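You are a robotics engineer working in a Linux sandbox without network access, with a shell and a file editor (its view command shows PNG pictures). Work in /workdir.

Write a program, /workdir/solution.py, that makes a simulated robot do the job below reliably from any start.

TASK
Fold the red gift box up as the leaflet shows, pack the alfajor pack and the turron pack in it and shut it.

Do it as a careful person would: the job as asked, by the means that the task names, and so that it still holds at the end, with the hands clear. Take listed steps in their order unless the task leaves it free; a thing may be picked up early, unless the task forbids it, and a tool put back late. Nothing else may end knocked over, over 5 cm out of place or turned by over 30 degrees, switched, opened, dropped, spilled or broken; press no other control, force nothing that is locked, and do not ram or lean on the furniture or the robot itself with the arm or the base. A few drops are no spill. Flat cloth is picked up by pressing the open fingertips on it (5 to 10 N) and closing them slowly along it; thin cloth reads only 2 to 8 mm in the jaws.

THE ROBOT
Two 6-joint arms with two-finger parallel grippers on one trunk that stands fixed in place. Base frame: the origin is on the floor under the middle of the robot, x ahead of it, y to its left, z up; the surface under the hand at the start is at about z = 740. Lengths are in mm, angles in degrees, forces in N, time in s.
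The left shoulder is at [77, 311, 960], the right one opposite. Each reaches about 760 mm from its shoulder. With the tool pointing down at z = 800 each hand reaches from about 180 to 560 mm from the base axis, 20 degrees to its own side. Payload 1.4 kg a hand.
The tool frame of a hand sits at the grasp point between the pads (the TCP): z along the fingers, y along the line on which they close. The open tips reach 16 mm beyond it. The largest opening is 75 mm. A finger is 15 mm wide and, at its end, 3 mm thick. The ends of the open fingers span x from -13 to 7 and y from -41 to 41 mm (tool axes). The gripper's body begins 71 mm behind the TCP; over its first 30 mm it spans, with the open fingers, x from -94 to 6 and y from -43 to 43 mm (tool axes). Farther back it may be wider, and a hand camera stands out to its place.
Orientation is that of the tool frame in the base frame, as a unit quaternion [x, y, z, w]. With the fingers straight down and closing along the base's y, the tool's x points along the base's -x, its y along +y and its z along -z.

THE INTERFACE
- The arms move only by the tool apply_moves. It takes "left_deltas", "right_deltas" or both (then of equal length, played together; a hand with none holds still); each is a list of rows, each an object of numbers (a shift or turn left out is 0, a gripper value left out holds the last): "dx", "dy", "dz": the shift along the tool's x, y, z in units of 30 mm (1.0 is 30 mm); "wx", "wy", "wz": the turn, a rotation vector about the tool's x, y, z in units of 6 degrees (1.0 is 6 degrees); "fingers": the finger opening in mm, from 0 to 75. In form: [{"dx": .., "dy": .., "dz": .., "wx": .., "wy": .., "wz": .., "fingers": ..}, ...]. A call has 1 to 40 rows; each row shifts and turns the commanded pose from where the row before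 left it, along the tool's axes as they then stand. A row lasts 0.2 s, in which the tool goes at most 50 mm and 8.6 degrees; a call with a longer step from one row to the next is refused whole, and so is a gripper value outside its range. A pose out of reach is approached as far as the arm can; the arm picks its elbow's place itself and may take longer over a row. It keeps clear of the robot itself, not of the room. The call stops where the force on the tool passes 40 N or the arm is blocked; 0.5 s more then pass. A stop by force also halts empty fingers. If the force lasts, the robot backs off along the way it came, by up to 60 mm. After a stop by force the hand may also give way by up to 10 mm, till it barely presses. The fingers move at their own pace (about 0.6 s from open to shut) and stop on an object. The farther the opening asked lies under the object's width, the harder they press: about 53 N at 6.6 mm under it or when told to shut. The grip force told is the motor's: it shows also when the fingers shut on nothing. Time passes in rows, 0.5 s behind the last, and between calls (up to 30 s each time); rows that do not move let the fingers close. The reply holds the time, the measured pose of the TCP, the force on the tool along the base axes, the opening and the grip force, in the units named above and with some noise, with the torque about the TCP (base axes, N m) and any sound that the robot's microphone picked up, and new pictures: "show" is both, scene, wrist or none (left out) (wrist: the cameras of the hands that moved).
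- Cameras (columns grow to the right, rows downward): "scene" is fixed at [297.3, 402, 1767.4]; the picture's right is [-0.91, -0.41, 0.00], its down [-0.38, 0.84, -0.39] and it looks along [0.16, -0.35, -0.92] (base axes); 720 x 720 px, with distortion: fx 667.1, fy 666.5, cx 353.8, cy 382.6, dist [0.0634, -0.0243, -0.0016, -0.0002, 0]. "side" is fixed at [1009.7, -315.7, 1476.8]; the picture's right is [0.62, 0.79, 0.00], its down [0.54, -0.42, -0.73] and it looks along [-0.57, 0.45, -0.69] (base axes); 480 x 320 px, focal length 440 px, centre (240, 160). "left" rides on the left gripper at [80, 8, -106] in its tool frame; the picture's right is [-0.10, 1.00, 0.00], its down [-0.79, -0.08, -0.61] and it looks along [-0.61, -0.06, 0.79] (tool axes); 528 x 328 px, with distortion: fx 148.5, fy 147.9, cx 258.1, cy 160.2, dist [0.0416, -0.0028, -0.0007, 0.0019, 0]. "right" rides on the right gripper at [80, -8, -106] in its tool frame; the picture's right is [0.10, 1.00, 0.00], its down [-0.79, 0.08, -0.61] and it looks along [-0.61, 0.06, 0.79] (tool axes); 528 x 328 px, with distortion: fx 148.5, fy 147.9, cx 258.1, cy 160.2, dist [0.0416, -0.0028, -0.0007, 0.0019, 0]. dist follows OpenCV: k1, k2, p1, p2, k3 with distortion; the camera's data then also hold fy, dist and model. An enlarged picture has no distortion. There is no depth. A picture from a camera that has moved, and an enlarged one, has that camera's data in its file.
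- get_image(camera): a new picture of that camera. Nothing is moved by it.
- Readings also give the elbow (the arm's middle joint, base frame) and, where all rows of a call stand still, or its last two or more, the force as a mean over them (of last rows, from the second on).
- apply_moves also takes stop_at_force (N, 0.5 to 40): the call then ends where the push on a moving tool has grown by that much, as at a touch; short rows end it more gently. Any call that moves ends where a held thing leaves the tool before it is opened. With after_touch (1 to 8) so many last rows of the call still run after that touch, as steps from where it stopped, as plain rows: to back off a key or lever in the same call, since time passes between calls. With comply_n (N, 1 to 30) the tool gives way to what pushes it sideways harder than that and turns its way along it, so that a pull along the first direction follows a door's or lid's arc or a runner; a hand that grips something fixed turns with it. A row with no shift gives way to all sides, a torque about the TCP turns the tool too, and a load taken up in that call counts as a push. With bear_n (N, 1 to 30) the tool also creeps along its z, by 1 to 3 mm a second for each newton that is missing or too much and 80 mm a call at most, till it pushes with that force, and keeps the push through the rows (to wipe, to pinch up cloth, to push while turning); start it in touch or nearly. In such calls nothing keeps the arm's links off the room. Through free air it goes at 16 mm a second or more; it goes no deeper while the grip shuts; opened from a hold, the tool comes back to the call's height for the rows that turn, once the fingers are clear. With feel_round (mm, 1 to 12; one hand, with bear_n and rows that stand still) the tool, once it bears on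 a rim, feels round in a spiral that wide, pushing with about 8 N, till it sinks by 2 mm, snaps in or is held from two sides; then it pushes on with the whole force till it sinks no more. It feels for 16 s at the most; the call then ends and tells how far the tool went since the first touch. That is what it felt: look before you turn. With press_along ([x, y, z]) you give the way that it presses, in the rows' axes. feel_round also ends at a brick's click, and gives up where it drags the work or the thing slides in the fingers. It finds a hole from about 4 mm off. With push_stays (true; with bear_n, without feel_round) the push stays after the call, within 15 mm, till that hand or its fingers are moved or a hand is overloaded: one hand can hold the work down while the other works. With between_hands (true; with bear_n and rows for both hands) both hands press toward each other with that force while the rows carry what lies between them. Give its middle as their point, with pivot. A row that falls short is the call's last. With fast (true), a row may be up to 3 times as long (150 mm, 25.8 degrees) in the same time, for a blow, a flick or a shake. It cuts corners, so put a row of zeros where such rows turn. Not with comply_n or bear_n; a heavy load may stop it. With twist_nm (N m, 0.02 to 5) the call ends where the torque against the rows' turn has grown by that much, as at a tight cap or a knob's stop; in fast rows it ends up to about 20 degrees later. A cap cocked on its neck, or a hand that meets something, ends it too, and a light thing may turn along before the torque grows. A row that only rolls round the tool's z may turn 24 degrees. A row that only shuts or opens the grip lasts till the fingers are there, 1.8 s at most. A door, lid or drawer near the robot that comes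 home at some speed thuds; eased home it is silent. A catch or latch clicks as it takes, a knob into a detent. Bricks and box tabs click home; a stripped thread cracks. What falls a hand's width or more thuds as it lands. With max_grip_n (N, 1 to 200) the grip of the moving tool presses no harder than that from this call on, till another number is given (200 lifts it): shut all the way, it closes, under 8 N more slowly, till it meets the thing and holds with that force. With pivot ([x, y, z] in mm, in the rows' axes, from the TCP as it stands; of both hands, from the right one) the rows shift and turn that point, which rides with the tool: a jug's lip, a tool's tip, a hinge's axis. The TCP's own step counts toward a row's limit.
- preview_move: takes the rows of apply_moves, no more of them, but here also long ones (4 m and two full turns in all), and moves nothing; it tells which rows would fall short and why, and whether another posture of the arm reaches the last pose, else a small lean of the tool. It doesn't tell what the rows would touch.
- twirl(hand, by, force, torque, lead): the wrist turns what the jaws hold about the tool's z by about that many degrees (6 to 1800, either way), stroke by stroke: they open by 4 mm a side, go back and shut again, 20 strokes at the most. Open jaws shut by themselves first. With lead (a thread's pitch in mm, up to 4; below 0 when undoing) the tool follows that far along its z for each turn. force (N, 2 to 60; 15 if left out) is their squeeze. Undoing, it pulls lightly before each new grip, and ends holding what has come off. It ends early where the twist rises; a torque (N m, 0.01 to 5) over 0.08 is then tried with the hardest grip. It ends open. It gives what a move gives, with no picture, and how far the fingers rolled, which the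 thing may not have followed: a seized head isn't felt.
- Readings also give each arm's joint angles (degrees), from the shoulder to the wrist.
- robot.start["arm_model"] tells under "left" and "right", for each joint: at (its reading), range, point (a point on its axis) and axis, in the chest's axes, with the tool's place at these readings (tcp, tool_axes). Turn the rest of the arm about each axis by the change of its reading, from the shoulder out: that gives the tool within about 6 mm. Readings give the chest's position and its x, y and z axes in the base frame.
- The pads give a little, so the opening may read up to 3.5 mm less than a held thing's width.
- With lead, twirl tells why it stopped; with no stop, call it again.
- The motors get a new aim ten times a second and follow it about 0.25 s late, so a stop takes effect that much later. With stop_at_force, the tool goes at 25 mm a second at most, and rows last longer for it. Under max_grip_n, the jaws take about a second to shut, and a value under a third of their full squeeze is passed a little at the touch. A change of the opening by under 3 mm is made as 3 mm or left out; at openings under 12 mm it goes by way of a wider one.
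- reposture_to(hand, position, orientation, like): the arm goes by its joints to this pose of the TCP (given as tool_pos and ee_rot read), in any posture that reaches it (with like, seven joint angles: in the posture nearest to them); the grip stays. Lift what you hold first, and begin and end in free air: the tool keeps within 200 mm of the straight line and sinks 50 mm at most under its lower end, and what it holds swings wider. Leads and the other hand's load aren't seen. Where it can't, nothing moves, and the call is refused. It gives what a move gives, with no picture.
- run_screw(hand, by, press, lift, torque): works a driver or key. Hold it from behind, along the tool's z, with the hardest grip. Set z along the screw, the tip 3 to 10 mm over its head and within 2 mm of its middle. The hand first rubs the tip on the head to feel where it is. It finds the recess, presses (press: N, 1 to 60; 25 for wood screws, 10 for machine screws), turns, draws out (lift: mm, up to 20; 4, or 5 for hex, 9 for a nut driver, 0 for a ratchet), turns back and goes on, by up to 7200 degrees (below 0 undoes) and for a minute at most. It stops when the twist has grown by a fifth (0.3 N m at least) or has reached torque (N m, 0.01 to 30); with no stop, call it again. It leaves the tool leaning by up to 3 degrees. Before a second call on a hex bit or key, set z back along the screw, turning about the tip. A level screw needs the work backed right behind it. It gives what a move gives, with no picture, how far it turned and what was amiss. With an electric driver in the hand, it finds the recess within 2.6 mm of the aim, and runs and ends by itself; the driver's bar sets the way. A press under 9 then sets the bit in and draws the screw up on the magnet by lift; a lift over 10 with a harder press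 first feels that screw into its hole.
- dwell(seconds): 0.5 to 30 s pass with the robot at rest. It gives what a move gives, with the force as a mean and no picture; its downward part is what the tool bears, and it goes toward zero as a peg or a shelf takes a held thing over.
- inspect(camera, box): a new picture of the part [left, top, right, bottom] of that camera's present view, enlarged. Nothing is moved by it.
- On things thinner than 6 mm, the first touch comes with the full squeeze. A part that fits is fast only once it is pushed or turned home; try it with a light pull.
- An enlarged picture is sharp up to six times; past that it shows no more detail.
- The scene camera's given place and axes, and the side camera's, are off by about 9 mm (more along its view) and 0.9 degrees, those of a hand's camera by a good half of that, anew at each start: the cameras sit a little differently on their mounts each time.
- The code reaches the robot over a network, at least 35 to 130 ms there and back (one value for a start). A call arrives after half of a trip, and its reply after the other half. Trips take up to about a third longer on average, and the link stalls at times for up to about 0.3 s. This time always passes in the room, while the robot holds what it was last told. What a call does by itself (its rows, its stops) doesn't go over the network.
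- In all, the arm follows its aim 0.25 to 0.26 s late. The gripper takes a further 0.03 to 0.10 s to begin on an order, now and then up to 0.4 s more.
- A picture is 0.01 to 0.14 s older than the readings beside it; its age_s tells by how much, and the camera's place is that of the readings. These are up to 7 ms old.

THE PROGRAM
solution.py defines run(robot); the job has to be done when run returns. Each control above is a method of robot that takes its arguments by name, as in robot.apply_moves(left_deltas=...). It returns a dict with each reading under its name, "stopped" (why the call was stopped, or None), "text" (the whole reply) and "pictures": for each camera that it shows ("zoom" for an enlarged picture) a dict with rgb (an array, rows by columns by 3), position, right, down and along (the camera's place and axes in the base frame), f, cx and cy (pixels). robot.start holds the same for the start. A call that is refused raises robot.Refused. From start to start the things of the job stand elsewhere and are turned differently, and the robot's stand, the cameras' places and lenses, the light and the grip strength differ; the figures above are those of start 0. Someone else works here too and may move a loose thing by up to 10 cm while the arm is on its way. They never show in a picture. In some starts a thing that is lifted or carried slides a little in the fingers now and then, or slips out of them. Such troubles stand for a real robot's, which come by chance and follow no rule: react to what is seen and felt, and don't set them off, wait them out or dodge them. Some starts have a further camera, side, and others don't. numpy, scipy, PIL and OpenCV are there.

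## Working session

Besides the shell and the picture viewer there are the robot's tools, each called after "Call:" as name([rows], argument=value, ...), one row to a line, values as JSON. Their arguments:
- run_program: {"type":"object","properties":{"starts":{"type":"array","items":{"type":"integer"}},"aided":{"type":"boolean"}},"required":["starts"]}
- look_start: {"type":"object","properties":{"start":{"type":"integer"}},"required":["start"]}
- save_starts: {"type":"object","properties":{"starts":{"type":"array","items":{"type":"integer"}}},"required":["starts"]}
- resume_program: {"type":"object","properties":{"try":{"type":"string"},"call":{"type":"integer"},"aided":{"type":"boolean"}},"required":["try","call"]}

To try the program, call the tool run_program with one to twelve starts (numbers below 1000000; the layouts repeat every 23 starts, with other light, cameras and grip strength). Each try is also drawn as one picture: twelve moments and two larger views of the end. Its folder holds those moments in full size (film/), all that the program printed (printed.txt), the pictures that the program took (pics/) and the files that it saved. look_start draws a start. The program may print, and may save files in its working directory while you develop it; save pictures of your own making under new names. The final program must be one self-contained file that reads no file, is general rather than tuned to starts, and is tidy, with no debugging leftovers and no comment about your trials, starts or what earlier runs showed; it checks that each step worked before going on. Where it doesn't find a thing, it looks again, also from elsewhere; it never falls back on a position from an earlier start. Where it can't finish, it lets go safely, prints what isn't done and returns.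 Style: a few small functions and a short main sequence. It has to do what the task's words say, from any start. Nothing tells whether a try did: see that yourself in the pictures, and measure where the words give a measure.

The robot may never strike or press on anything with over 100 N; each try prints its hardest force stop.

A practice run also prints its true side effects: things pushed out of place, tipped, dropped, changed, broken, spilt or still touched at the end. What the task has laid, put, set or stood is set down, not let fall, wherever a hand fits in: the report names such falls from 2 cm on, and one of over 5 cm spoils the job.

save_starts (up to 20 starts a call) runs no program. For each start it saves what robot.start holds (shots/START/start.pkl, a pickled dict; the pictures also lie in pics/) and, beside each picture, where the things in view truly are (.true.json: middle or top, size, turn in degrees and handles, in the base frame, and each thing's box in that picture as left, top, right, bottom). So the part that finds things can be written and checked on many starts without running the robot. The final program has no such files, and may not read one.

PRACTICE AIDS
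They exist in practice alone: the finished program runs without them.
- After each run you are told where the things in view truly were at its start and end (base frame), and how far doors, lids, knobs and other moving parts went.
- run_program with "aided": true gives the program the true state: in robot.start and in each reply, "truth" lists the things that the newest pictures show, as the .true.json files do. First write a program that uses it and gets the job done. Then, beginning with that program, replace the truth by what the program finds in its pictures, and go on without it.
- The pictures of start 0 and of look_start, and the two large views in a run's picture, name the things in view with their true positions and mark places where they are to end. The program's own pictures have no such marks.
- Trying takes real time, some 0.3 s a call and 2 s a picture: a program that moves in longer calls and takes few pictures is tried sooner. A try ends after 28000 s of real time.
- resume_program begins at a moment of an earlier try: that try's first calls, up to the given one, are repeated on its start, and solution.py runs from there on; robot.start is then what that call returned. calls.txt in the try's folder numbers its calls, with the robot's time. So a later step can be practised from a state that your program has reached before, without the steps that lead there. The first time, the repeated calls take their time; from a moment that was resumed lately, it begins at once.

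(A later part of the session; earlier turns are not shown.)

```bash
cd /workdir; cat src/a_geo.py src/c_arm.py
```

```text
"""Fold the red gift box as its leaflet shows, pack the alfajor and the turron in it and shut it."""
from itertools import product, zip_longest
from typing import NamedTuple

import cv2
import numpy as np
from scipy.ndimage import map_coordinates
from scipy.optimize import least_squares
from scipy.signal import fftconvolve
from scipy.spatial.transform import Rotation

TABLE = 740.0
CARD = 3.0
X, Y, Z = np.eye(3)


class Failed(Exception):
    """A step did not work and the job cannot go on."""


# ---------------------------------------------------------------- poses (4 x 4 matrices, mm and degrees)

def sin(degrees):
    return np.sin(np.radians(degrees))


def cos(degrees):
    return np.cos(np.radians(degrees))


def unit(v):
    return np.asarray(v, float) / np.linalg.norm(v)


def pose(shift=(0, 0, 0), turn=(0, 0, 0)):
    T = np.eye(4)
    T[:3, :3] = cv2.Rodrigues(np.radians(np.asarray(turn, float)))[0]
    T[:3, 3] = shift
    return T


def about(point, turn):
    """A turn round an axis through the point."""
    return pose(point, turn) @ pose(-np.asarray(point, float))


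def on_table(x, y, yaw):
    return pose((x, y, TABLE), yaw * Z)


def place(T, points):
    return np.asarray(points, float) @ T[:3, :3].T + T[:3, 3]


def step(A, B):
    """Shift and turn from A to B, in A's axes."""
    D = inv(A) @ B
    return D[:3, 3], Rotation.from_matrix(D[:3, :3]).as_rotvec(degrees=True)


def yaw_of(T):
    return np.degrees(np.arctan2(T[1, 0], T[0, 0]))


def wrap(angle):
    return (angle + 180) % 360 - 180


inv = np.linalg.inv


# ---------------------------------------------------------------- the box
# Box axes: origin under the middle of the floor, x along its length, y toward the lid, z up.
# A panel is (parent, point on its crease, way it points when flat, outline on the flat blank).

def mirrored(half):
    return half + [(-x, y) for x, y in reversed(half)]


def make_panels():
    wall = [(90.8, 59), (90.8, 124)]
    ear = [(90, 62.7), (144.7, 62.7), (144.7, 105.8), (120.3, 119.7), (90, 121.8)]
    wing = [(82, 125.8), (96, 130.5), (109.4, 138.2), (123.5, 153.6), (137.4, 176), (137.4, 212), (82, 231.3)]
    panels = {
        "floor": (None, (0, 0), Y, mirrored([(93.2, -59), (93.2, 59)])),
        "front": ("floor", (0, -59), -Y, mirrored([(x, -y) for x, y in wall] + [(10.6, -124), (7.5, -116.5), (1, -113.5)])),
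        "back": ("floor", (0, 59), Y, mirrored(wall)),
        "lid": ("back", (0, 124.2), Y, mirrored([(82.4, 124.2), (82.4, 238.8)])),
        "flap": ("lid", (0, 239), Y, mirrored([(77.1, 239), (77.1, 275), (74.3, 286), (66.5, 293.8), (54.5, 296.4)])),
    }
    for name, s in (("left", -1), ("right", 1)):
        for part, parent, crease, outline in (
                ("front ear", "front", 90, [(x, -y) for x, y in ear]),
                ("back ear", "back", 90, ear),
                ("outer", "floor", 93.2, [(93.2, -60.3), (158.6, -60.3), (158.6, 60.3), (93.2, 60.3)]),
                ("top", name + " outer", 158.3, [(158.3, -56.4), (165.1, -56.1), (165.1, 56.1), (158.3, 56.4)]),
                ("inner", name + " top", 165.1, [(165.1, -56.1), (228, -53), (228, 53), (165.1, 56.1)]),
                ("wing", "lid", 82, wing)):
            panels[f"{name} {part}"] = (parent, (s * crease, 0), s * X, [(s * x, y) for x, y in outline])
    return panels


PANELS = make_panels()
OUTLINES = {name: np.array([(x, y, CARD / 2) for x, y in panel[3]]) for name, panel in PANELS.items()}
BLANK = np.concatenate(list(OUTLINES.values()))


def fold(box, angles):
    """Where each panel of the flat blank gets to, with the box at this pose and these creases bent."""
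    frames = {None: box}
    for name, (parent, crease, way, _) in PANELS.items():
        frames[name] = frames[parent]
        if angles.get(name):
            frames[name] = frames[parent] @ about((*crease, CARD / 2), angles[name] * np.array([way[1], -way[0], 0]))
    return frames


# ---------------------------------------------------------------- the arms

LINKS = np.array([(20, 0, 0), (0, 0, 264), (-60, 0, 245), (0, 0, 74), (0, 0, 0), (44, 0, 166.3)])
AXES = np.array([Z, Y, Y, Y, X, Z])
LIMITS = np.array([(-148, -88, 30, -88, -88, -118), (148, 118, 175, 88, 88, 118)])
SPRINGS = np.array([235, 265, 235, 18.5, 18.5, 18.5]) * 1e3  # N mm per radian
UNREAD_SPRINGS = np.repeat([1100e3, 250e3], 3)  # the part of that give which the readings do not show
ERROR_SIZES = np.repeat([3, 3, 20, 2, 6, 1], 3)  # of the joints' zeros, the shoulder's pose and the camera's mount
SLOW, STEADY, FAST = 6, 25, 100  # mm a row


class Goal(NamedTuple):
    """A true pose of the tool, the fingers' opening, and the force that the tips are to put on something at this y of the tool."""
    pose: np.ndarray
    fingers: float = None
    force: np.ndarray = np.zeros(3)
    finger: float = 0


def tool(tip, along, bulge, finger=0):
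    """The tool with its tip at a point; finger is the y of that point on the tool, bulge the way its body stands out."""
    z = unit(along)
    y = unit(np.cross(bulge, z))
    T = pose(tip)
    T[:3, :3] = np.c_[np.cross(y, z), y, z]
    return T @ pose((-1, -finger, -16))


def tip_height(T, opening):
    corners = [(x, y * (opening / 2 + 2.5), 16) for x in (-5, 7) for y in (-1, 1)]
    return place(T, corners)[:, 2].min() - TABLE


def resting(T, opening, height):
    """The pose shifted so that the lowest corner of the fingertips is this high above the table."""
    return pose((height - tip_height(T, opening)) * Z) @ T


def raised(T, by):
    return pose(by * Z) @ T


class Arm:
    """An arm's kinematics, with the errors by which its true poses differ from the ones it reads."""

    def __init__(self, name, side):
        self.name, self.side = name, side
        self.shoulder = np.array([60, 300 * side, 960])
        self.errors = np.zeros(18)
        self.drop = 0
        self.command = self.read = self.force = self.opening = None

    def take(self, reading):
        self.read = pose(reading[self.name + "_tool_pos"])
        self.read[:3, :3] = Rotation.from_quat(reading[self.name + "_ee_rot"]).as_matrix()
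        self.force = np.array(reading[self.name + "_contact_force"])
        self.opening = reading[self.name + "_gripper_width"]

    def chain(self, joints):
        """The frames of the six joints and of the tool."""
        frames = [pose(self.shoulder)]
        for angle, axis, link in zip(joints, AXES, LINKS):
            frames.append(frames[-1] @ pose(turn=angle * axis) @ pose(link))
        return frames

    def joints(self, T):
        """The joint angles that give this pose; not numbers if it is out of reach."""
        wrist = place(T, -LINKS[5]) - self.shoulder
        bearing = np.degrees(np.arctan2(wrist[1], wrist[0]))
        pitch, roll, spin = Rotation.from_matrix((pose(turn=-bearing * Z) @ T)[:3, :3]).as_euler("YXZ", degrees=True)
        pitch = (pitch + 30) % 360 - 30
        out, up = np.hypot(*wrist[:2]) - 20 - 74 * sin(pitch), wrist[2] - 74 * cos(pitch)
        upper, fore = np.linalg.norm(LINKS[1:3], axis=1)
        bend = (out ** 2 + up ** 2 - upper ** 2 - fore ** 2) / (2 * upper * fore)
        bend = np.arccos(bend) if abs(bend) < 1 else np.nan
        lift = np.degrees(np.arctan2(out, up) - np.arctan2(fore * np.sin(bend), upper + fore * np.cos(bend)))
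        elbow = np.degrees(bend + np.arctan2(60, 245))
        return np.array([bearing, lift, elbow, pitch - lift - elbow, roll, spin])

    def base(self):
        return pose(self.errors[6:9] - self.drop * Z) @ about(self.shoulder, self.errors[9:12])

    def give(self, joints, force, springs, finger=0):
        """How far the soft joints give to a force on the fingertips."""
        *frames, end = self.chain(joints)
        levers = [np.cross(F[:3, :3] @ axis, place(end, (0, finger, 16)) - F[:3, 3]) for F, axis in zip(frames, AXES)]
        return np.degrees(np.array(levers) @ force / springs)

    def true(self, read=None, force=np.zeros(3)):
        joints = self.joints(self.read if read is None else read) + self.errors[:6]
        return self.base() @ self.chain(joints + self.give(joints, force, UNREAD_SPRINGS))[-1]

    def aim(self, goal):
        """The joint angles to ask for, with the lead that the goal's force needs."""
        joints = self.joints(inv(self.base()) @ goal.pose)
        return joints if np.isnan(joints).any() else joints - self.errors[:6] + self.give(joints, goal.force, SPRINGS, goal.finger)

    def room(self, goal):
        """The degrees that the joints have left at this goal, or at the worst of these goals."""
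        if not isinstance(goal, Goal):
            return min(map(self.room, goal))
        joints = self.aim(goal)
        return np.nan_to_num(np.minimum(joints - LIMITS[0], LIMITS[1] - joints).min(), nan=-90)

    def rows(self, goal, count):
        """Rows that take the command to the goal, by the joints."""
        if self.room(goal) < 0:
            raise Failed(f"the {self.name} hand cannot reach {goal.pose[:3, 3].round()}")
        poses = [self.chain(q)[-1] for q in np.linspace(self.joints(self.command), self.aim(goal), count + 1)]
        steps = [step(A, B) for A, B in zip(poses, poses[1:])]
        fingers = {} if goal.fingers is None else {"fingers": float(goal.fingers)}
        return [dict(zip(("dx", "dy", "dz", "wx", "wy", "wz"), np.r_[shift / 30, turn / 6].tolist()), **fingers)
                for shift, turn in steps], poses[-1]

    def row_count(self, goal, pace):
        rows, _ = self.rows(goal, 4)
        sizes = np.linalg.norm(np.array([list(row.values())[:6] for row in rows]).reshape(-1, 2, 3), axis=2) * (30, 6)
        return max(1, int(np.ceil(4 * (sizes / (pace, np.interp(pace, (SLOW, STEADY, FAST), (4, 7, 20)))).max() - 0.01)))

    def parked(self):
        return Goal(tool((230, 480 * self.side, 965), -Z, (cos(50), self.side * sin(50), 0)))


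class Rig:
    """Both arms and the cameras."""

    def __init__(self, robot):
        self.robot = robot
        self.arms = self.left, self.right = Arm("left", 1), Arm("right", -1)
        self.scene_pose = None
        self.take(robot.start, rebase=True)

    def take(self, reading, rebase=False):
        for arm in self.arms:
            arm.take(reading)
            if rebase:
                arm.command = arm.read

    def move(self, paths, pace=STEADY, **options):
        """Take the arms through their goals, in step with each other. Returns what the robot said."""
        rows = {arm: [] for arm in paths}
        for goals in zip_longest(*paths.values()):
            legs = [(arm, goal) for arm, goal in zip(paths, goals) if goal]
            count = max(arm.row_count(goal, pace) for arm, goal in legs)
            for arm, goal in legs:
                more, arm.command = arm.rows(goal, count)
                rows[arm] += more
        total = max(map(len, rows.values()))
        said = ""
        for first in range(0, total, 40):
            deltas = {arm.name + "_deltas": (rows[arm] + [{"dx": 0}] * total)[first:min(first + 40, total)] for arm in paths}
            reply = self.robot.apply_moves(**deltas, fast=pace > STEADY, **options)
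            said += reply["text"]
            short = reply["stopped"] or "short by" in reply["text"]
            self.take(reply, rebase=short)
            dev.moved(self, paths, reply)  #D
            if short:
                raise Failed("a move was cut short: " + (reply["stopped"] or "a pose was out of reach"))
        return said

    def wait(self, seconds):
        self.take(self.robot.dwell(seconds=seconds))

    def picture(self, camera):
        """A view with the pose that the robot states for it."""
        reply = self.robot.get_image(camera=camera)
        dev.saw(reply)  #D
        return View(reply["pictures"][camera])

    def scene_view(self):
        view = self.picture("scene")
        view.pose = self.scene_pose
        return view

    def hand_view(self, arm):
        view = self.picture(arm.name)
        view.pose = camera_pose(arm, arm.read, view.pose)
        return view


def camera_pose(arm, read, stated):
    return arm.true(read) @ inv(read) @ stated @ pose(arm.errors[12:15], arm.errors[15:])
```

```bash
cd /workdir; cat src/d_job.py
```

```text
# ---------------------------------------------------------------- keeping track of the box

class Job:
    """The robot, and what is known of the box and of the room round it."""

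    def __init__(self, robot):
        self.rig = Rig(robot)
        self.box = None
        self.angles = {}
        self.loose = []  # the creases whose angles are measured at each look
        self.near = self.far = self.right = None


def fit_box(views, box, angles, free, spread, reaches):
    """The box's pose and the angles of its free creases that fit the views, and how many edge points agree."""
    def state(x):
        return box @ pose((x[0], x[1], 0), x[2] * Z), {**angles, **dict(zip(free, x[3:]))}

    start = [0, 0, 0] + [angles.get(name, 0) for name in free]
    x, points = fit_edges(views, lambda x: fold(*state(x)), start, np.array([spread, spread, spread / 3] + [15] * len(free)), reaches)
    return *state(x), sum(points)


def locate(job, arms=(), free=()):
    """Look where the box is and how far some creases are bent; returns how far it lay from where it was thought to be."""
    before, view = job.box, job.rig.scene_view()
    guesses = (before, match_box(view, before, job.angles, yaw_of(before) + np.arange(-60, 61, 4)))
    fits = [fit_box([view], box, match_angles([view], box, job.angles, free), free, 10, (10, 5, 2)) for box in guesses]
    job.box, job.angles, points = max(fits, key=lambda fit: fit[2])
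    dev.log("  scene fit", job.box[:2, 3], round(yaw_of(job.box), 1), [f[2] for f in fits], {k: round(job.angles[k]) for k in free})  #D
    if arms:
        views = [job.rig.hand_view(arm) for arm in arms]
        job.box, job.angles, more = fit_box(views, job.box, job.angles, free, 2, (5, 3, 2))
        points += more
        dev.log("  hand fit", job.box[:2, 3], round(yaw_of(job.box), 1), more, {k: round(job.angles[k]) for k in free})  #D
    if points < 30:
        raise Failed("the box is not to be seen")
    return np.linalg.norm(place(before, OUTLINES["floor"]) - place(job.box, OUTLINES["floor"]), axis=1).max()


def park(job, *arms):
    paths = {arm: [Goal(raised(arm.true(), max(0, 110 - tip_height(arm.true(), 0)))), arm.parked()] for arm in arms}
    job.rig.move(paths, FAST)


def within_reach(arm, paths, enough=12):
    """The first of these paths for which the joints have enough room, else the one with the most."""
    best = (-np.inf, None)
    for path in paths:
        best = max(best, (arm.room(path), path), key=lambda rated: rated[0])
        if best[0] >= enough:
            break
    return best[1]


def survey(job):
    """Find the blank and the bare table round it."""
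    rig = job.rig
    park(job, *rig.arms)
    view = rig.picture("scene")
    job.box, rig.scene_pose = find_blank(view)
    if job.box is None:
        raise Failed("the flat box is not to be seen")
    view.pose = rig.scene_pose
    job.near, job.far, job.right = free_room(view, job.box)
    dev.log("box", job.box[:2, 3], round(yaw_of(job.box)), "room", job.near, job.far, job.right)  #D


def viewpoint(arm, target, forward, sideways, spin):
    """A pose from which the hand's camera sees the target; the leans and the spin count from the way out of the shoulder."""
    out = unit((target - arm.shoulder) * (1, 1, 0))
    T = pose(turn=arm.side * sideways * out + forward * np.cross(out, Z)) @ pose(turn=arm.side * spin * Z) @ tool((0, 0, 0), -Z, out)
    sight = T[:3, :3] @ (-0.6, 0, 0.8)
    T[:3, 3] = target + 120 * Z - 130 * sight * (1, 1, 0)
    return within_reach(arm, [Goal(pose(-back * out) @ T, 75) for back in range(0, 400, 20)], 6)


def calibrate(job, arm):
    """Work out an arm's errors from its camera's views of the flat blank."""
    rig, shots = job.rig, []
    for lean in ((0, 0, 0), (0, -38, -10), (20, -30, -70), (30, 0, -40), (25, 15, 30), (0, 25, 85), (-5, -15, 50)):
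        goal = viewpoint(arm, np.maximum(place(job.box, (0, 50, 0)), (430, 0, 0)), *lean)
        rig.move({arm: [goal, goal]}, FAST)
        view = rig.picture(arm.name)
        shots.append((view, arm.read, view.pose))
    park(job, arm)
    if locate(job) > 2:
        return False
    frames = fold(job.box, {})

    def model(errors):
        arm.errors = errors
        for view, read, stated in shots:
            view.pose = camera_pose(arm, read, stated)
        return frames

    arm.errors, points = fit_edges([shot[0] for shot in shots], model, np.zeros(18), ERROR_SIZES, (28, 20, 12, 6, 3, 2))
    dev.log("calibrated", arm.name, arm.errors, points)  #D
    return min(points) > 50


def learn_arms(job):
    for arm in job.rig.arms:
        if not any(calibrate(job, arm) for _ in range(3)):
            raise Failed(f"the {arm.name} hand's camera does not agree with the arm")


# ---------------------------------------------------------------- sliding the flat blank

HUB = np.array([0, 52, 0])  # the blank lies within 252 mm of this point
SPOTS = [(s * x, y, 0) for s in (-1, 1) for x, y in ((196, 0), (126, 0), (116, -90), (116, 90), (108, 190), (45, 267), (55, -92), (45, 180))]


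def pressing(arm, point, force):
    """The shut fingertips on the card at this point, leaning as the reach asks."""
    out = (point - arm.shoulder) * (1, 1, 0)
    lean = np.interp(np.linalg.norm(out), (400, 640), (0, 45))
    return Goal(resting(tool(point, sin(lean) * unit(out) - cos(lean) * Z, out), 0, CARD), 0, force)


def press(job, goals, height=CARD):
    """Set the fingertips down on something this high and press; the touch tells how far off each arm's height is."""
    job.rig.move({arm: [Goal(raised(goal.pose, 6), goal.fingers)] for arm, goal in goals.items()})
    job.rig.move({arm: [Goal(goal.pose), goal] for arm, goal in goals.items()}, 10)
    for arm in goals:
        arm.drop += tip_height(arm.true(force=arm.force), arm.opening) - height
        dev.log("  drop", arm.name, round(arm.drop, 1))  #D


def slide_course(job, target):
    """Poses for the blank: to where it has room to turn, round, and on to the target."""
    start, turn = job.box, wrap(yaw_of(target) - yaw_of(job.box))
    hub = place(target, HUB)
    if abs(turn) > 25:
        hub[:2] = min(hub[0], job.far - 258), max(hub[1], job.right + 258)
    stops = [np.r_[place(start, HUB)[:2], 0], np.r_[hub[:2], 0], np.r_[hub[:2], turn], np.r_[place(target, HUB)[:2], turn]]
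    course = [x for a, b in zip(stops, stops[1:]) for x in np.linspace(a, b, 1 + round(abs((b - a) / (20, 20, 6)).max()))[1:]]
    return [start] + [on_table(x, y, yaw_of(start) + yaw) @ pose(-HUB) for x, y, yaw in course]


def best_stroke(job, course):
    """The two spots by which the hands can take the blank farthest along its course, as their tracks."""
    tracks = [np.array([place(box, spot) for box in course]) for spot in SPOTS]

    def can_press(arm, track):
        reach = np.linalg.norm((track - arm.shoulder)[:, :2], axis=1)
        return (reach > 200) & (reach < 640) & (track[:, 0] > max(job.near + 20, 230))

    def merit(pair):
        left, right = pair
        apart = np.linalg.norm(left[0] - right[0])
        good = can_press(job.rig.left, left) & can_press(job.rig.right, right) & (left[:, 1] - right[:, 1] > 110)
        return int(np.cumprod(good).sum()) * (apart > 290), apart

    pair = max(((left, right) for left in tracks for right in tracks), key=merit)
    return [track[:merit(pair)[0]] for track in pair]


def slide_blank(job, target):
    """Slide the flat blank to the target under the fingertips of both hands."""
    rig = job.rig
    for _ in range(8):
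        locate(job)
        course = slide_course(job, target)
        shift, turn = step(job.box, target)
        if np.linalg.norm(shift) < 22 and abs(turn[2]) < 7:
            return
        tracks = dict(zip(rig.arms, best_stroke(job, course)))
        count = len(tracks[rig.left])
        dev.log("stroke", count, "of", len(course), [place(inv(job.box), t[:1]) for t in tracks.values()])  #D
        if count < 2:
            break
        rig.move({arm: [Goal(raised(pressing(arm, track[0], 0).pose, height), 0) for height in (90, 25)] for arm, track in tracks.items()}, FAST)
        if locate(job) < 12:
            press(job, {arm: pressing(arm, track[0], -8 * Z) for arm, track in tracks.items()})
            rig.move({arm: [pressing(arm, b, 4 * unit(b - a) - 8 * Z) for a, b in zip(track, track[1:])] for arm, track in tracks.items()})
            job.box = course[count - 1]
        rig.move({arm: [Goal(raised(arm.true(), height)) for height in (10, 90)] for arm in rig.arms})
    raise Failed("the flat box could not be slid into reach")


def lay_out(job):
    """Lay the blank with its lid to the left, where each hand gets at one of the long walls."""
    slide_blank(job, on_table(min(max(400, job.near + 125), job.far - 245), max(90, job.right + 165), 10))
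```

```bash
cd /workdir; cat src/e_fold.py
```

```text
# ---------------------------------------------------------------- bending creases

class Touch(NamedTuple):
    """A fingertip's place in the plane across a crease: out along the flat panel and up from its underside.

    The fingers point in, slope degrees below the flat panel; aside is how far that fingertip lies outside the tool's axis.
    """
    out: float
    up: float
    slope: float
    force: tuple = (0, 0)
    fingers: float = 0
    aside: float = 0


def across(job, arm, panel, offset, legs, least=0):
    """Goals for lists of touches, offset along a panel's crease. The hand leans along the crease as little as its reach allows."""
    parent, crease, way, _ = PANELS[panel]
    frame = fold(job.box, job.angles)[parent]
    origin = place(frame, (*crease, 0) + offset * abs(np.cross(Z, way)))
    out, up = frame[:3, :3] @ way, frame[:3, 2]
    side = np.cross(up, out)
    side *= np.sign(side @ (origin - arm.shoulder))
    choices = sorted(product(range(0, 49, 12), range(least, 49, 12)), key=sum)

    def goal(touch, leans):
        lean = np.interp(touch.slope, (20, 50), leans)
        along = -cos(lean) * (cos(touch.slope) * out + sin(touch.slope) * up) + sin(lean) * side
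        tip = origin + touch.out * out + (touch.up + 6 * sin(lean) * sin(touch.slope)) * up
        finger = np.sign(np.cross(side, -up) @ out) * touch.aside
        return Goal(tool(tip, along, side, finger), touch.fingers, touch.force[0] * out + touch.force[1] * up, finger)

    return within_reach(arm, ([[goal(touch, leans) for touch in leg] for leg in legs] for leans in choices))


def pushing(angle, radius, slope, force=2):
    """The shut fingertips behind a panel that is bent by this angle."""
    return Touch(radius * cos(angle) + 4 * sin(angle), radius * sin(angle) - 4 * cos(angle) + CARD / 2, slope,
                 (-force * sin(angle), force * cos(angle)))


def hover(job, plan, height=50, eyes=()):
    """Bring the hands over the first goals that plan() gives, and follow the box if it is no longer there."""
    for _ in range(3):
        job.rig.move({arm: within_reach(arm, ([Goal(raised(goal.pose, height + by), goal.fingers) for by in (more, 0)] for more in (50, 25, 0)), 3)
                      for arm, goal in plan().items()}, FAST)
        if locate(job, eyes, job.loose) < 15:
            return
    raise Failed("the box does not stay in its place")


def let_go(job, arm, height=90):
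    T = arm.true()
    job.rig.move({arm: [Goal(raised(T, 8)), Goal(raised(T, height))]})


def pinch_up(job, panel, offset, length, angle=55):
    """Bend a flat panel open with one hand: a fingertip bears down by the crease, the other grips the edge, and the hand tilts."""
    arm, width = job.rig.left, length + 10

    def astride(press, fingers):
        return Touch(length / 2 - 1, CARD / 2, 87.5, (0, -press), fingers)

    def tilted(by, fingers=length - 12):
        return Touch(-7, CARD, 87.5 + by, (0, -22 - by / 12), fingers, -length / 2 - 1.2 - 3.5 * cos(by))

    def plan():
        return across(job, arm, panel, offset, [
            [astride(6, width)],
            [astride(6, length - 12), astride(18, length - 12)],
            [*map(tilted, (0, 2, 4, 7))],
            [*map(tilted, np.linspace(10, angle, 10))],
            [tilted(angle, width), tilted(angle, width)._replace(up=25, force=(0, 0))]])

    hover(job, lambda: {arm: plan()[0][0]}, 30, [arm])
    press(job, {arm: plan()[0][0]}, 0)
    _, *bend, release = plan()
    for leg in bend:
        job.rig.move({arm: leg}, SLOW, max_grip_n=11)
    held = arm.opening > length - 7.5
    dev.zoom(job.rig, arm.true()[:3, 3], 120)  #D
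    job.rig.move({arm: release}, max_grip_n=200)
    let_go(job, arm, 60)
    if not held:
        raise Failed(f"the {panel} slipped off the fingertip")
    job.angles[panel] = 26


def crease(job, arm, path, back, seconds=6):
    """Push a panel along the path, give its crease time to set, and ease off along the way back."""
    job.rig.move({arm: path}, 15)
    dev.zoom(job.rig, job.box[:3, 3], 260)  #D
    job.rig.wait(seconds)
    job.rig.move({arm: back})


def loosen_front(job):
    park(job, job.rig.right)
    pinch_up(job, "front", -25, 65)


def loosen_flap(job):
    pinch_up(job, "flap", 0, 57.4)


def raise_back_wall(job):
    """The right hand holds the floor down. The left swings the lid up taut by its flap, then pushes the wall itself over."""
    left, right = job.rig.arms

    def holding():
        return across(job, right, "front", 0, [[Touch(-34, CARD + 2, 46, (0, -16))]])[0][0]

    def by_flap(angle, pull=0, fingers=0, depth=33):
        slope = max(38, angle - 14)
        return Touch(180 * cos(angle) + depth * cos(slope), 180 * sin(angle) + depth * sin(slope) + CARD / 2, slope,
                     (pull * cos(angle), pull * sin(angle)), fingers)

    def plan():
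        return across(job, left, "back", 0, [
            [by_flap(0, 0, 44, 70), by_flap(0, 0, 44), by_flap(0)],
            [by_flap(angle, 4.5) for angle in range(5, 106, 10)],
            [by_flap(90, 2), by_flap(75, 1), by_flap(62), by_flap(62, 0, 40), by_flap(60, 0, 40, 80)]])

    hover(job, lambda: {right: holding(), left: plan()[0][0]})
    press(job, {right: holding()})
    grip, swing, back = plan()
    job.rig.move({left: grip})
    if left.opening < 1:
        raise Failed("the flap is not between the fingers")
    crease(job, left, swing, back, 3)
    arc = [pushing(angle, 55, slope, 3) for angle, slope in ((50, 14), (65, 20), (80, 32), (95, 44), (110, 48), (125, 52), (140, 55))]
    under, push, back = across(job, left, "back", 0, [
        [Touch(215, 165, 35), Touch(150, 85, 15), Touch(60, 40, 14)], arc, arc[-2:2:-1] + [Touch(20, 58, 40), Touch(150, 110, 50)]])
    job.rig.move({left: under})
    crease(job, left, push, back)
    job.angles.update(back=80, flap=0)
    locate(job, free=["back", "lid", "flap"])
    let_go(job, right)
    if job.angles["back"] < 60:
        raise Failed("the back wall does not stand")


def raise_front_wall(job):
    left, right = job.rig.arms

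    def holding():
        return Goal(resting(job.box @ tool((-25, 21, 0), (sin(18), 0, -cos(18)), X), 0, CARD), 0, -14 * Z)

    arc = [pushing(angle, 52, 48, 1 + angle / 50) for angle in range(20, 141, 15)]
    above, push, back = across(job, right, "front", -25, [
        [Touch(80, 60, 48)], [Touch(80, 35, 48), Touch(77, 5, 48), Touch(54, 5, 48)] + arc, arc[-3:2:-2] + [Touch(60, 70, 48)]])
    job.rig.move({left: [Goal(job.box @ tool(tip, X - Z, X)) for tip in ((30, 230, 260), (30, 0, 260))]}, FAST)
    job.rig.move({left: [Goal(raised(holding().pose, 30))], right: above}, FAST)
    press(job, {left: holding()})
    crease(job, right, push, back)
    job.angles["front"] = 82
    locate(job, free=["front"])
    if job.angles["front"] < 65:
        raise Failed("the front wall does not stand")
    let_go(job, left, 200)
    park(job, right)


# ---------------------------------------------------------------- ears and side walls

def outward(arm):
    """The side of the box, along its x, that is this arm's once the lid stands away from the robot."""
    return -arm.side


def by_front_wall(job, course, seconds=0):
    """Grip the front wall with the left hand and take the box along the two lists of poses that course() gives, resting between them."""
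    arm = job.rig.left

    def legs(lean):
        grip = fold(np.eye(4), job.angles)["front"] @ tool((-24, -98, CARD / 2), (sin(lean), cos(lean), 0), X)
        there, back = course()
        end = (there + back)[-1]
        return [[Goal(job.box @ grip @ pose(-45 * Z), 36), Goal(job.box @ grip, 36), Goal(job.box @ grip, 0)],
                [Goal(box @ grip, 0) for box in there],
                [Goal(box @ grip, 0) for box in back]
                + [Goal(end @ grip, 30), Goal(end @ grip @ pose(-45 * Z), 30), Goal(end @ pose(-40 * Y) @ grip @ pose(-60 * Z), 30)]]

    def plan():
        return within_reach(arm, map(legs, (0, 15, 30, 45, -15)))

    hover(job, lambda: {arm: plan()[0][0]}, 0, [arm])
    (grip, there, back), end = plan(), sum(course(), [])[-1]
    job.rig.move({arm: grip})
    if arm.opening < 1:
        raise Failed("the front wall is not between the fingers")
    crease(job, arm, there, back, seconds)
    job.box = end


def sliding(start, target):
    turn = wrap(yaw_of(target) - yaw_of(start))
    return [on_table(*(start + k * (target - start))[:2, 3], yaw_of(start) + k * turn) for k in np.linspace(0, 1, 8)]


def rolling(box, side):
    """Poses that tip the box onto a flat side wall, which bends that wall's crease, and poses that set it back."""
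    poses = [box @ about((side * 93.2, 0, 0), side * angle * Y) for angle in range(0, 61, 10)]
    return poses, poses[::-1]


def station(job, y, room, yaw=-80):
    """A place for the box with its lid away from the robot, at least this far from what lies to the right."""
    return on_table(min(max(410, job.near + 85), job.far - 235), max(y, job.right + room), yaw)


def turn_box(job):
    def course():
        target = station(job, 130, 250)
        aside = on_table(*target[:2, 3], yaw_of(job.box))
        return sliding(job.box, aside)[1::3] + sliding(aside, target), []

    by_front_wall(job, course, 0.5)
    park(job, job.rig.left)


def fold_ears(job, arm, helper):
    """Sweep both ears of the arm's side in, while the helper pins the other side wall to the table."""
    s = outward(arm)
    side = arm.name
    ears = ("front", 1, 58, 0.12), ("back", -1, 38, 0.5)

    def sweep(wall, toward, slope, forward):
        ear = f"{side} {wall} ear"

        def behind(angle, out=0, gap=3, force=1):
            """Late in the sweep the fingertip slides down the ear, so that it does not push the wall back."""
            frame = fold(job.box, {**job.angles, ear: angle})[ear]
            tip = place(frame, (s * (135 + out), -toward * np.interp(angle, (70, 138), (97, 80)), -gap))
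            along = job.box[:3, :3] @ (-s * cos(slope), forward, -sin(slope))
            return Goal(tool(tip, along, Z), 0, force * frame[:3, 2])

        return ([behind(0, 30, 16, 0), behind(0, 2, 16, 0), behind(0, 2), *map(behind, np.linspace(12, 138, 10))],
                [behind(105), behind(75, 0, 12, 0), behind(60, 5, 50, 0)])

    def holding():
        return pressing(helper, place(job.box, (-s * 185, -10, 0)), -14 * Z)

    hover(job, lambda: {arm: sweep(*ears[0])[0][0], helper: holding()}, 30, [arm])
    press(job, {helper: holding()})
    for wall, *how in ears:
        crease(job, arm, *sweep(wall, *how), 4)
        job.angles[f"{side} {wall} ear"] = 78
    let_go(job, helper, 60)
    locate(job, [arm], [f"{side} front ear", f"{side} back ear"])
    let_go(job, arm, 60)


def fold_left_ears(job):
    fold_ears(job, job.rig.left, job.rig.right)


def fold_right_ears(job):
    fold_ears(job, job.rig.right, job.rig.left)
    park(job, job.rig.right)


def side_legs(job, arm, offset=-8, least=36):
    """Goals to get under a side wall, to push it up and roll its inner wall over, to squeeze that home, and to let go."""
    def fork(top, roll, reach, force=0):
        """One fingertip behind the outer wall, the other on the inner wall; that and the narrow top are rolled over by these angles."""
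        inward = 6.8 * sin(top) + reach * sin(roll) - 1.5 * cos(roll) + 3
        up = 66.6 + 6.8 * cos(top) + reach * cos(roll) + 1.5 * sin(roll)
        low = min(52, up - 0.5)
        span = np.hypot(inward, up - low)
        return Touch(3, low, np.degrees(np.arctan2(inward, up - low)), (0, -force), span, span / 2)

    home = fork(90, 180, 50)._replace(fingers=0)
    side_legs.touches = [
        [Touch(148, 40, 34), Touch(135, 32, 33), Touch(105, 24, 28), Touch(75, 22, 24)],
        [Touch(62, 24, 24), pushing(35, 62, 23), pushing(48, 62, 20), pushing(62, 60, 17), pushing(74, 56, 14), pushing(86, 52, 10, 1),
         Touch(3, 52, 10, (0, 0), 36, 18), *(fork(roll / 2, roll, 57 - roll / 4) for roll in range(15, 91, 15))],
        [fork(70, 90, 22, 2), fork(90, 100, 13, 4), fork(105, 118, 13, 5), fork(105, 138, 20, 4), fork(100, 152, 34, 3), fork(95, 156, 54, 3), home, home],
        [home._replace(fingers=30), home._replace(fingers=30, up=100)]]
    return across(job, arm, arm.name + " outer", offset, side_legs.touches, least)


def set_side(job, arm, top, inner):
    side = arm.name
    job.angles.update({f"{side} {part}": 90 for part in ("outer", "front ear", "back ear")}, **{side + " top": top, side + " inner": inner})


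def squeeze_home(job, arm, home, release):
    said = ""
    for goal in home:
        said += job.rig.move({arm: [goal]}, 6, max_grip_n=25)
        dev.saw(job.rig.robot.inspect(camera="left", box=[200, 20, 340, 130]))  #D
    def leaning(y, z, lean, fingers, force=0):
        return Goal(job.box @ tool((outward(arm) * 89.8, y, z), (0, sin(lean), -cos(lean)), Y), fingers, -force * Z)

    for grip, goal in ((200, home[-1]), (3, home[-1]), (3, leaning(24, 14, 48, 0, 4)), (3, leaning(24, 12, 48, 0, 10)), (3, leaning(24, 10, 48, 0, 20)),
                       (25, leaning(24, 10, 48, 13, 20)), (200, leaning(24, 10, 48, 0, 20))):
        if "click" not in said:
            said += job.rig.move({arm: [goal, goal, goal]}, 5, max_grip_n=grip)
            dev.saw(job.rig.robot.inspect(camera="left", box=[200, 10, 340, 130]))  #D
    job.rig.move({arm: release}, max_grip_n=200)
    dev.snap(job.rig, "left")  #D
    set_side(job, arm, 90, 90)
    if "click" not in said:
        raise Failed("the tabs did not click")


def draw_upright(job, *walls):
    """The left hand lays a finger's long edge on the top corner of each wall's left ear and draws it in; it keeps hold of the last."""
    arm = job.rig.left

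    def on_ear(wall, angle, lift=0, force=0):
        side = 1 if wall == "back" else -1
        corner = -94, side * (43 + 60.7 * cos(angle) - 30.3 * sin(angle)), CARD / 2 + 60.7 * sin(angle) + 30.3 * cos(angle) + lift
        return Goal(job.box @ tool(corner, (cos(41), 0.1, -sin(41)), -Z) @ pose((40, 0, 39)), 20, -force * Z)

    above = [Goal(job.box @ tool((-115, -20, 170), (cos(45), 0, -sin(45)), bulge), 20) for bulge in (Z, -Z)]
    job.rig.move({arm: above + [on_ear("front", 80, 25)]}, FAST)
    for wall in walls:
        start = job.angles[wall]
        job.rig.move({arm: [Goal(raised(arm.true(), 12)), on_ear(wall, start, 14), on_ear(wall, start), on_ear(wall, start, 0, 10)]}, 12)
        dev.snap(job.rig, "left")  #D
        job.rig.move({arm: [on_ear(wall, angle, 0, 10) for angle in np.linspace(start, 96, 7)]})
        dev.snap(job.rig, "left")  #D
        job.angles[wall] = 80
    return above[::-1]


def close_right_side(job):
    rig = job.rig
    left, right = rig.arms

    def holding(back=0):
        return Goal(resting(job.box @ tool((-20, 0, 0), (sin(36), 0, -cos(36)), X), 0, CARD) @ pose(-back * Z), 0, -14 * Z * (not back))

    away = draw_upright(job, "back")
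    let_go(job, left, 25)
    rig.move({left: away}, FAST)
    by_front_wall(job, lambda: rolling(job.box, 1), 3)
    job.angles["right outer"] = 29
    hover(job, lambda: {right: side_legs(job, right)[0][0], left: holding(80)}, 10, [right])
    under, over, home, release = side_legs(job, right)
    rig.move({right: under})
    press(job, {left: holding()})
    rig.move({right: over}, 12)
    dev.zoom(job.rig, job.box[:3, 3], 200)  #D
    set_side(job, right, 50, 35)
    rig.move({left: [Goal(raised(holding(back).pose, 6)) for back in (1, 90)]})
    draw_upright(job, "front", "back")


def lock_right_side(job):
    rig = job.rig
    left, right = rig.arms
    under, over, home, release = side_legs(job, right)
    home, release = across(job, right, "right outer", 24, side_legs.touches[2:], 48)
    home = across(job, right, "right outer", 24, [side_legs.touches[1][-1:]], 48)[0] + home
    squeeze_home(job, right, home, release)
    let_go(job, left)
    park(job, right)
    locate(job, [left], ["back", "front"])


def close_left_side(job):
    """The right hand holds the box by the side that is done."""
    rig = job.rig
    left, right = rig.arms

    def course():
        target = station(job, 60, 160)
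        over, back = rolling(target, -1)
        return sliding(job.box, target)[1::2] + over, back

    def on_wall(height, fingers, force=0):
        return Goal(job.box @ tool((89.8, -12, height), (0, sin(33), -cos(33)), Y), fingers, -force * Z)

    by_front_wall(job, course, 3)
    job.angles["left outer"] = 29
    hover(job, lambda: {left: side_legs(job, left)[0][0], right: on_wall(80, 40)}, 10, rig.arms)
    under, over, home, release = side_legs(job, left)
    rig.move({left: under, right: [on_wall(80, 40), on_wall(44, 40), on_wall(44, 0), on_wall(44, 0, 8)]})
    rig.move({left: over}, 12)
    squeeze_home(job, left, home, release)
    rig.move({right: [on_wall(44, 36), on_wall(130, 36)]})
    park(job, *rig.arms)
    locate(job, [], ["back", "front"])
```

```bash
cd /workdir; cat src/f_pack.py src/g_lid.py src/z_main.py
```

```text
# ---------------------------------------------------------------- packing

def move_box_over(job):
    job.angles.update(back=90, front=90)
    job.loose = ["lid"]
    by_front_wall(job, lambda: (sliding(job.box, station(job, 115, 110, -83))[1::2], []), 0.5)
    park(job, job.rig.left)


def find_pack(job, name):
    """A pack's top, as the scene camera has it, or else the right hand's camera from a few places over the table."""
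    rig, arm = job.rig, job.rig.right
    score, top = find_label(rig.scene_view(), name, pose((450, -100, TABLE + 28)), 380)
    dev.log("  scene label", name, round(score, 2), top[:3, 3], round(yaw_of(top)))  #D
    for spot in product((400, 530), (-330, -190, -60), [TABLE + 28]):
        if score < 0.62:
            rig.move({arm: [viewpoint(arm, spot + 20 * Z, 10, 0, 0)]}, FAST)
            score, top = find_label(rig.hand_view(arm), name, pose(spot), 90)
            dev.log("  hand label", name, round(score, 2), top[:3, 3], round(yaw_of(top)))  #D
    if score < 0.62:
        raise Failed(f"the {name} is not to be seen")
    return top


def astride(top, fingers, lift=0, ahead=0):
    """The fingers on both sides of a pack whose top has this pose, pointing down and along its x."""
    return Goal(top @ tool((ahead - 2, 0, lift - 12.5), (sin(38), 0, -cos(38)), X), fingers)


def pick_pack(job, name):
    rig, arm = job.rig, job.rig.right
    top = find_pack(job, name)
    for _ in range(4):
        top = max((top, top @ pose(turn=180 * Z)), key=lambda way: arm.room([astride(way, 72), astride(way, 72, 70, 30)]))
        rig.move({arm: within_reach(arm, ([astride(top, 72, lift, ahead) for lift in (110, 70)] for ahead in (30, 0, -30)), 3)}, FAST)
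        score, seen = find_label(rig.hand_view(arm), name, top, 110)
        dev.log("  close label", name, round(score, 2), seen[:3, 3], round(yaw_of(seen)))  #D
        if score < 0.55:
            raise Failed(f"the {name} is no longer to be seen")
        top, before = seen @ pose(turn=180 * Z * (seen[:3, 0] @ top[:3, 0] < 0)), top
        if np.linalg.norm(step(before, top), axis=1).max() < 20:
            rig.move({arm: [astride(top, 72, lift) for lift in (30, 0, 0)]})
            rig.move({arm: [astride(top, 0)]}, max_grip_n=20)
            if not 43 < arm.opening < 52:
                raise Failed(f"the {name} is not between the fingers")
            return rig.move({arm: [astride(top, 0, 25)]})
    raise Failed(f"the {name} does not stay in its place")


def packed(job, x):
    """Whether something hides the red floor at this place, where the walls let the scene camera look in."""
    view = job.rig.scene_view()
    eye = place(inv(job.box), view.pose[:3, 3])
    spots = np.array([*product(range(x - 16, x + 17, 4), range(-40, 51, 5), [CARD + 20])], float)
    at_rim = spots + (eye - spots) * 45 / (eye[2] - CARD - 20)
    spots = spots[(abs(at_rim[:, :2]) < (82, 54)).all(1)]
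    dev.log("  packed", len(spots), np.percentile(sample(view.warm, view.project(place(job.box, spots))), (25, 50, 75)) * 100)  #D
    return np.median(sample(view.warm, view.project(place(job.box, spots)))) < 0.33


def put_pack(job, name, x):
    """Lay the pack across the box with its end against the back wall, which leaves room for the flap at the front."""
    rig, arm = job.rig, job.rig.right

    def at(x, y, height, fingers=None):
        return astride(job.box @ pose((x, y, CARD + 20), 90 * Z), fingers, height)

    park(job, *rig.arms)
    pick_pack(job, name)
    locate(job, [], job.loose)
    rig.move({arm: [Goal(raised(arm.true(), 55)), at(170, -50, 85), at(x, -30, 85)]})
    locate(job, [arm], job.loose)
    rig.move({arm: [at(x, -15, 80), at(x, 8, 73), at(x, 8, 45), at(x, 14, 20), at(x, 13, -1)]}, 15)
    rig.move({arm: [at(x, 13, -1, 55), at(x, 13, -1), at(x, 3, 85), at(170, -50, 100)]}, max_grip_n=200)
    park(job, arm)
    locate(job, [], job.loose)
    if not packed(job, x):
        raise Failed(f"the {name} is not in its place in the box")


def pack_alfajor(job):
    put_pack(job, "alfajor", -31)


def pack_turron(job):
    put_pack(job, "turron", 31)


# ---------------------------------------------------------------- the lid

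def panel_at(job, panel, angle, lid=0):
    return fold(job.box, {**job.angles, "lid": lid, panel: angle})[panel]


def fold_flap(job):
    arm = job.rig.right

    def on_flap(angle, fingers=0, back=0):
        return Goal(panel_at(job, "flap", angle) @ tool((48 + back, 269, CARD / 2), -X, Y), fingers)

    park(job, job.rig.left)
    hover(job, lambda: {arm: on_flap(0, 50)}, 55, [arm])
    job.rig.move({arm: [Goal(raised(on_flap(0).pose, 45)), on_flap(0, 50), on_flap(0)]})
    if arm.opening < 1:
        raise Failed("the flap is not between the fingers")
    crease(job, arm, [*map(on_flap, range(15, 106, 15))], [on_flap(85), on_flap(62), on_flap(62, 24), on_flap(62, 24, 45)], 5)
    job.angles["flap"] = 60


def fold_wings(job):
    """Both at once, so that the box is not turned; they go past the right angle in turns, to keep the wrists apart."""
    rig = job.rig

    def on_wing(arm, angle, fingers=0, lift=0, slope=16):
        s = outward(arm)
        grip = tool((s * 113, 190, CARD / 2), (-s * cos(slope), -sin(slope), 0), Y)
        return Goal(panel_at(job, arm.name + " wing", angle) @ pose(lift * Y) @ grip, fingers)

    def both(*stages, **options):
        rig.move({arm: [on_wing(arm, *stage) for stage in stages] for arm in rig.arms}, **options)

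    hover(job, lambda: {arm: on_wing(arm, 0, 44, 0, 28) for arm in rig.arms}, 60, rig.arms)
    both((0, 44, 50, 28), (0, 44, 0, 28))
    both((0, 0, 0, 28), max_grip_n=15)
    if min(arm.opening for arm in rig.arms) < 1:
        raise Failed("a wing is not between the fingers")
    both((15, 0, 0, 24), (30, 0, 0, 19), (45,), (60,), (78,))
    for ahead in rig.arms:
        rig.move({arm: [on_wing(arm, angle if arm is ahead else 184 - angle) for angle in (92, 106)] for arm in rig.arms})
        dev.zoom(job.rig, job.box[:3, 3], 200)  #D
        rig.wait(4)
    both((75,), (60,), (60, 20), (60, 20, 55, 25), max_grip_n=200)
    job.angles.update({"left wing": 60, "right wing": 60})


def lead_wings_in(job):
    """With a fingertip of each hand behind the lid and the other on a wing, tip the lid till the wings are between the side walls."""
    rig = job.rig

    def fork(arm, out, gap, fingers, lid=0, lift=0):
        s = outward(arm)
        return Goal(panel_at(job, "lid", lid) @ tool((s * out, 204 + lift, fingers / 2 - gap), (-s * cos(33), -sin(33), 0), Y), fingers)

    def forks(*stages):
        rig.move({arm: [fork(arm, *stage) for stage in stages] for arm in rig.arms}, 12)

    hover(job, lambda: {arm: fork(arm, 126, 8, 47) for arm in rig.arms}, 45, rig.arms)
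    forks((126, 8, 47, 0, 30), (126, 8, 47), (93, 7, 47), (69, 4, 38))
    dev.zoom(job.rig, job.box[:3, 3], 200)  #D
    forks(*((69, 0, 34, lid) for lid in range(9, 55, 9)))
    dev.zoom(job.rig, job.box[:3, 3], 200)  #D
    rig.wait(6)
    forks((69, 0, 34, 46), (69, 4, 38, 38), (105, 8, 42, 38), (115, 8, 42, 20, 70))
    job.angles.update({"lid": 36, "left wing": 90, "right wing": 90})
    locate(job, rig.arms, ["lid", "flap"])
    dev.zoom(job.rig, job.box[:3, 3], 200)  #D


def shut_lid(job):
    """The left hand presses the lid down while the right bends the flap in past the front wall."""
    rig = job.rig
    left, right = rig.arms

    def on_lid(lid, gap=0, force=1.5):
        frame = panel_at(job, "lid", lid)
        return Goal(tool(place(frame, (-48, 218, -2 - gap)), job.box[:3, :3] @ (0.3, 0, -1), job.box[:3, 1]), 0, force * frame[:3, 2])

    def on_flap(lid, angle, out=42, gap=0, force=2):
        frame = panel_at(job, "flap", angle, lid)
        return Goal(tool(place(frame, (35, 239 + out, -3 - gap)), job.box[:3, :3] @ (-0.3, 0.6, -0.7), Z), 0, force * frame[:3, 2])

    hover(job, lambda: {left: on_lid(30, 15, 0), right: on_flap(30, 55, 42, 15, 0)}, 30, rig.arms)
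    rig.move({left: [on_lid(30, 10, 0), on_lid(36), on_lid(45)], right: [on_flap(30, 55, 42, 15, 0), on_flap(36, 55, 42, 10, 0), on_flap(45, 55, 42, 10, 0)]}, 12)
    dev.zoom(job.rig, job.box[:3, 3], 200)  #D
    rig.move({right: [on_flap(45, angle) for angle in range(58, 119, 12)]}, 10)
    dev.zoom(job.rig, job.box[:3, 3], 200)  #D
    course = ((52, 118, 42), (59, 118, 40), (66, 116, 32), (73, 108, 22))
    rig.move({right: [on_flap(*stage) for stage in course], left: [on_lid(lid) for lid, *_ in course]}, 6)
    dev.zoom(job.rig, job.box[:3, 3], 200)  #D
    rig.move({right: [Goal(right.true() @ pose(-60 * Z))]})
    crease(job, left, [on_lid(80, 0, 3), on_lid(90, 0, 8)], [on_lid(90, 10, 0), on_lid(90, 80, 0)], 8)
    park(job, *rig.arms)
    job.angles.update(lid=90, flap=90)
    locate(job, [], ["lid"])


# ---------------------------------------------------------------- the job

def clear_hands(job):
    """Open the hands, draw them back along their fingers and park them."""
    rig = job.rig
    rig.move({arm: [Goal(arm.true(), min(75, arm.opening + 15))] for arm in rig.arms}, max_grip_n=200)
    for arm in rig.arms:
        rig.move({arm: within_reach(arm, [[Goal(arm.true() @ pose(-back * Z))] for back in (60, 30, 0)], 1)})
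        park(job, arm)


def attempt(job, action, tries=3):
    """Do a step, and begin it anew if it goes wrong. Returns what went wrong last, if it never worked."""
    for _ in range(tries):
        try:
            return action(job)
        except (Failed, job.rig.robot.Refused) as trouble:
            dev.log("FAILED", action.__name__, trouble)  #D
            reason = str(trouble)
            if action.__name__ not in dev.retry: return reason  #D
            clear_hands(job)
    return reason


def run(robot):
    robot = dev.wrap(robot)  #D
    job = Job(robot)
    steps = [("finding the box", survey),
             ("calibrating the arms", learn_arms),
             ("laying out the box", lay_out),
             ("loosening the front wall", loosen_front),
             ("loosening the tuck flap", loosen_flap),
             ("raising the back wall", raise_back_wall),
             ("raising the front wall", raise_front_wall),
             ("turning the box", turn_box),
             ("folding the left ears", fold_left_ears),
             ("folding the right ears", fold_right_ears),
             ("closing the right side", close_right_side),
             ("locking the right side", lock_right_side),
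             ("closing the left side", close_left_side),
             ("moving the box over", move_box_over),
             ("packing the alfajor", pack_alfajor),
             ("packing the turron", pack_turron),
             ("folding the tuck flap", fold_flap),
             ("folding the wings", fold_wings),
             ("leading the wings in", lead_wings_in),
             ("shutting the lid", shut_lid)]
    steps = dev.begin(job, [(f.__name__, f) for _, f in steps])  #D
    for done, (name, action) in enumerate(steps):
        dev.save(name, job)  #D
        trouble = attempt(job, action)
        if trouble:
            print(f"Stopped while {name}: {trouble}. Not done: {', '.join(name for name, _ in steps[done:])}.")
            return
    dev.save("end", job)  #D
```

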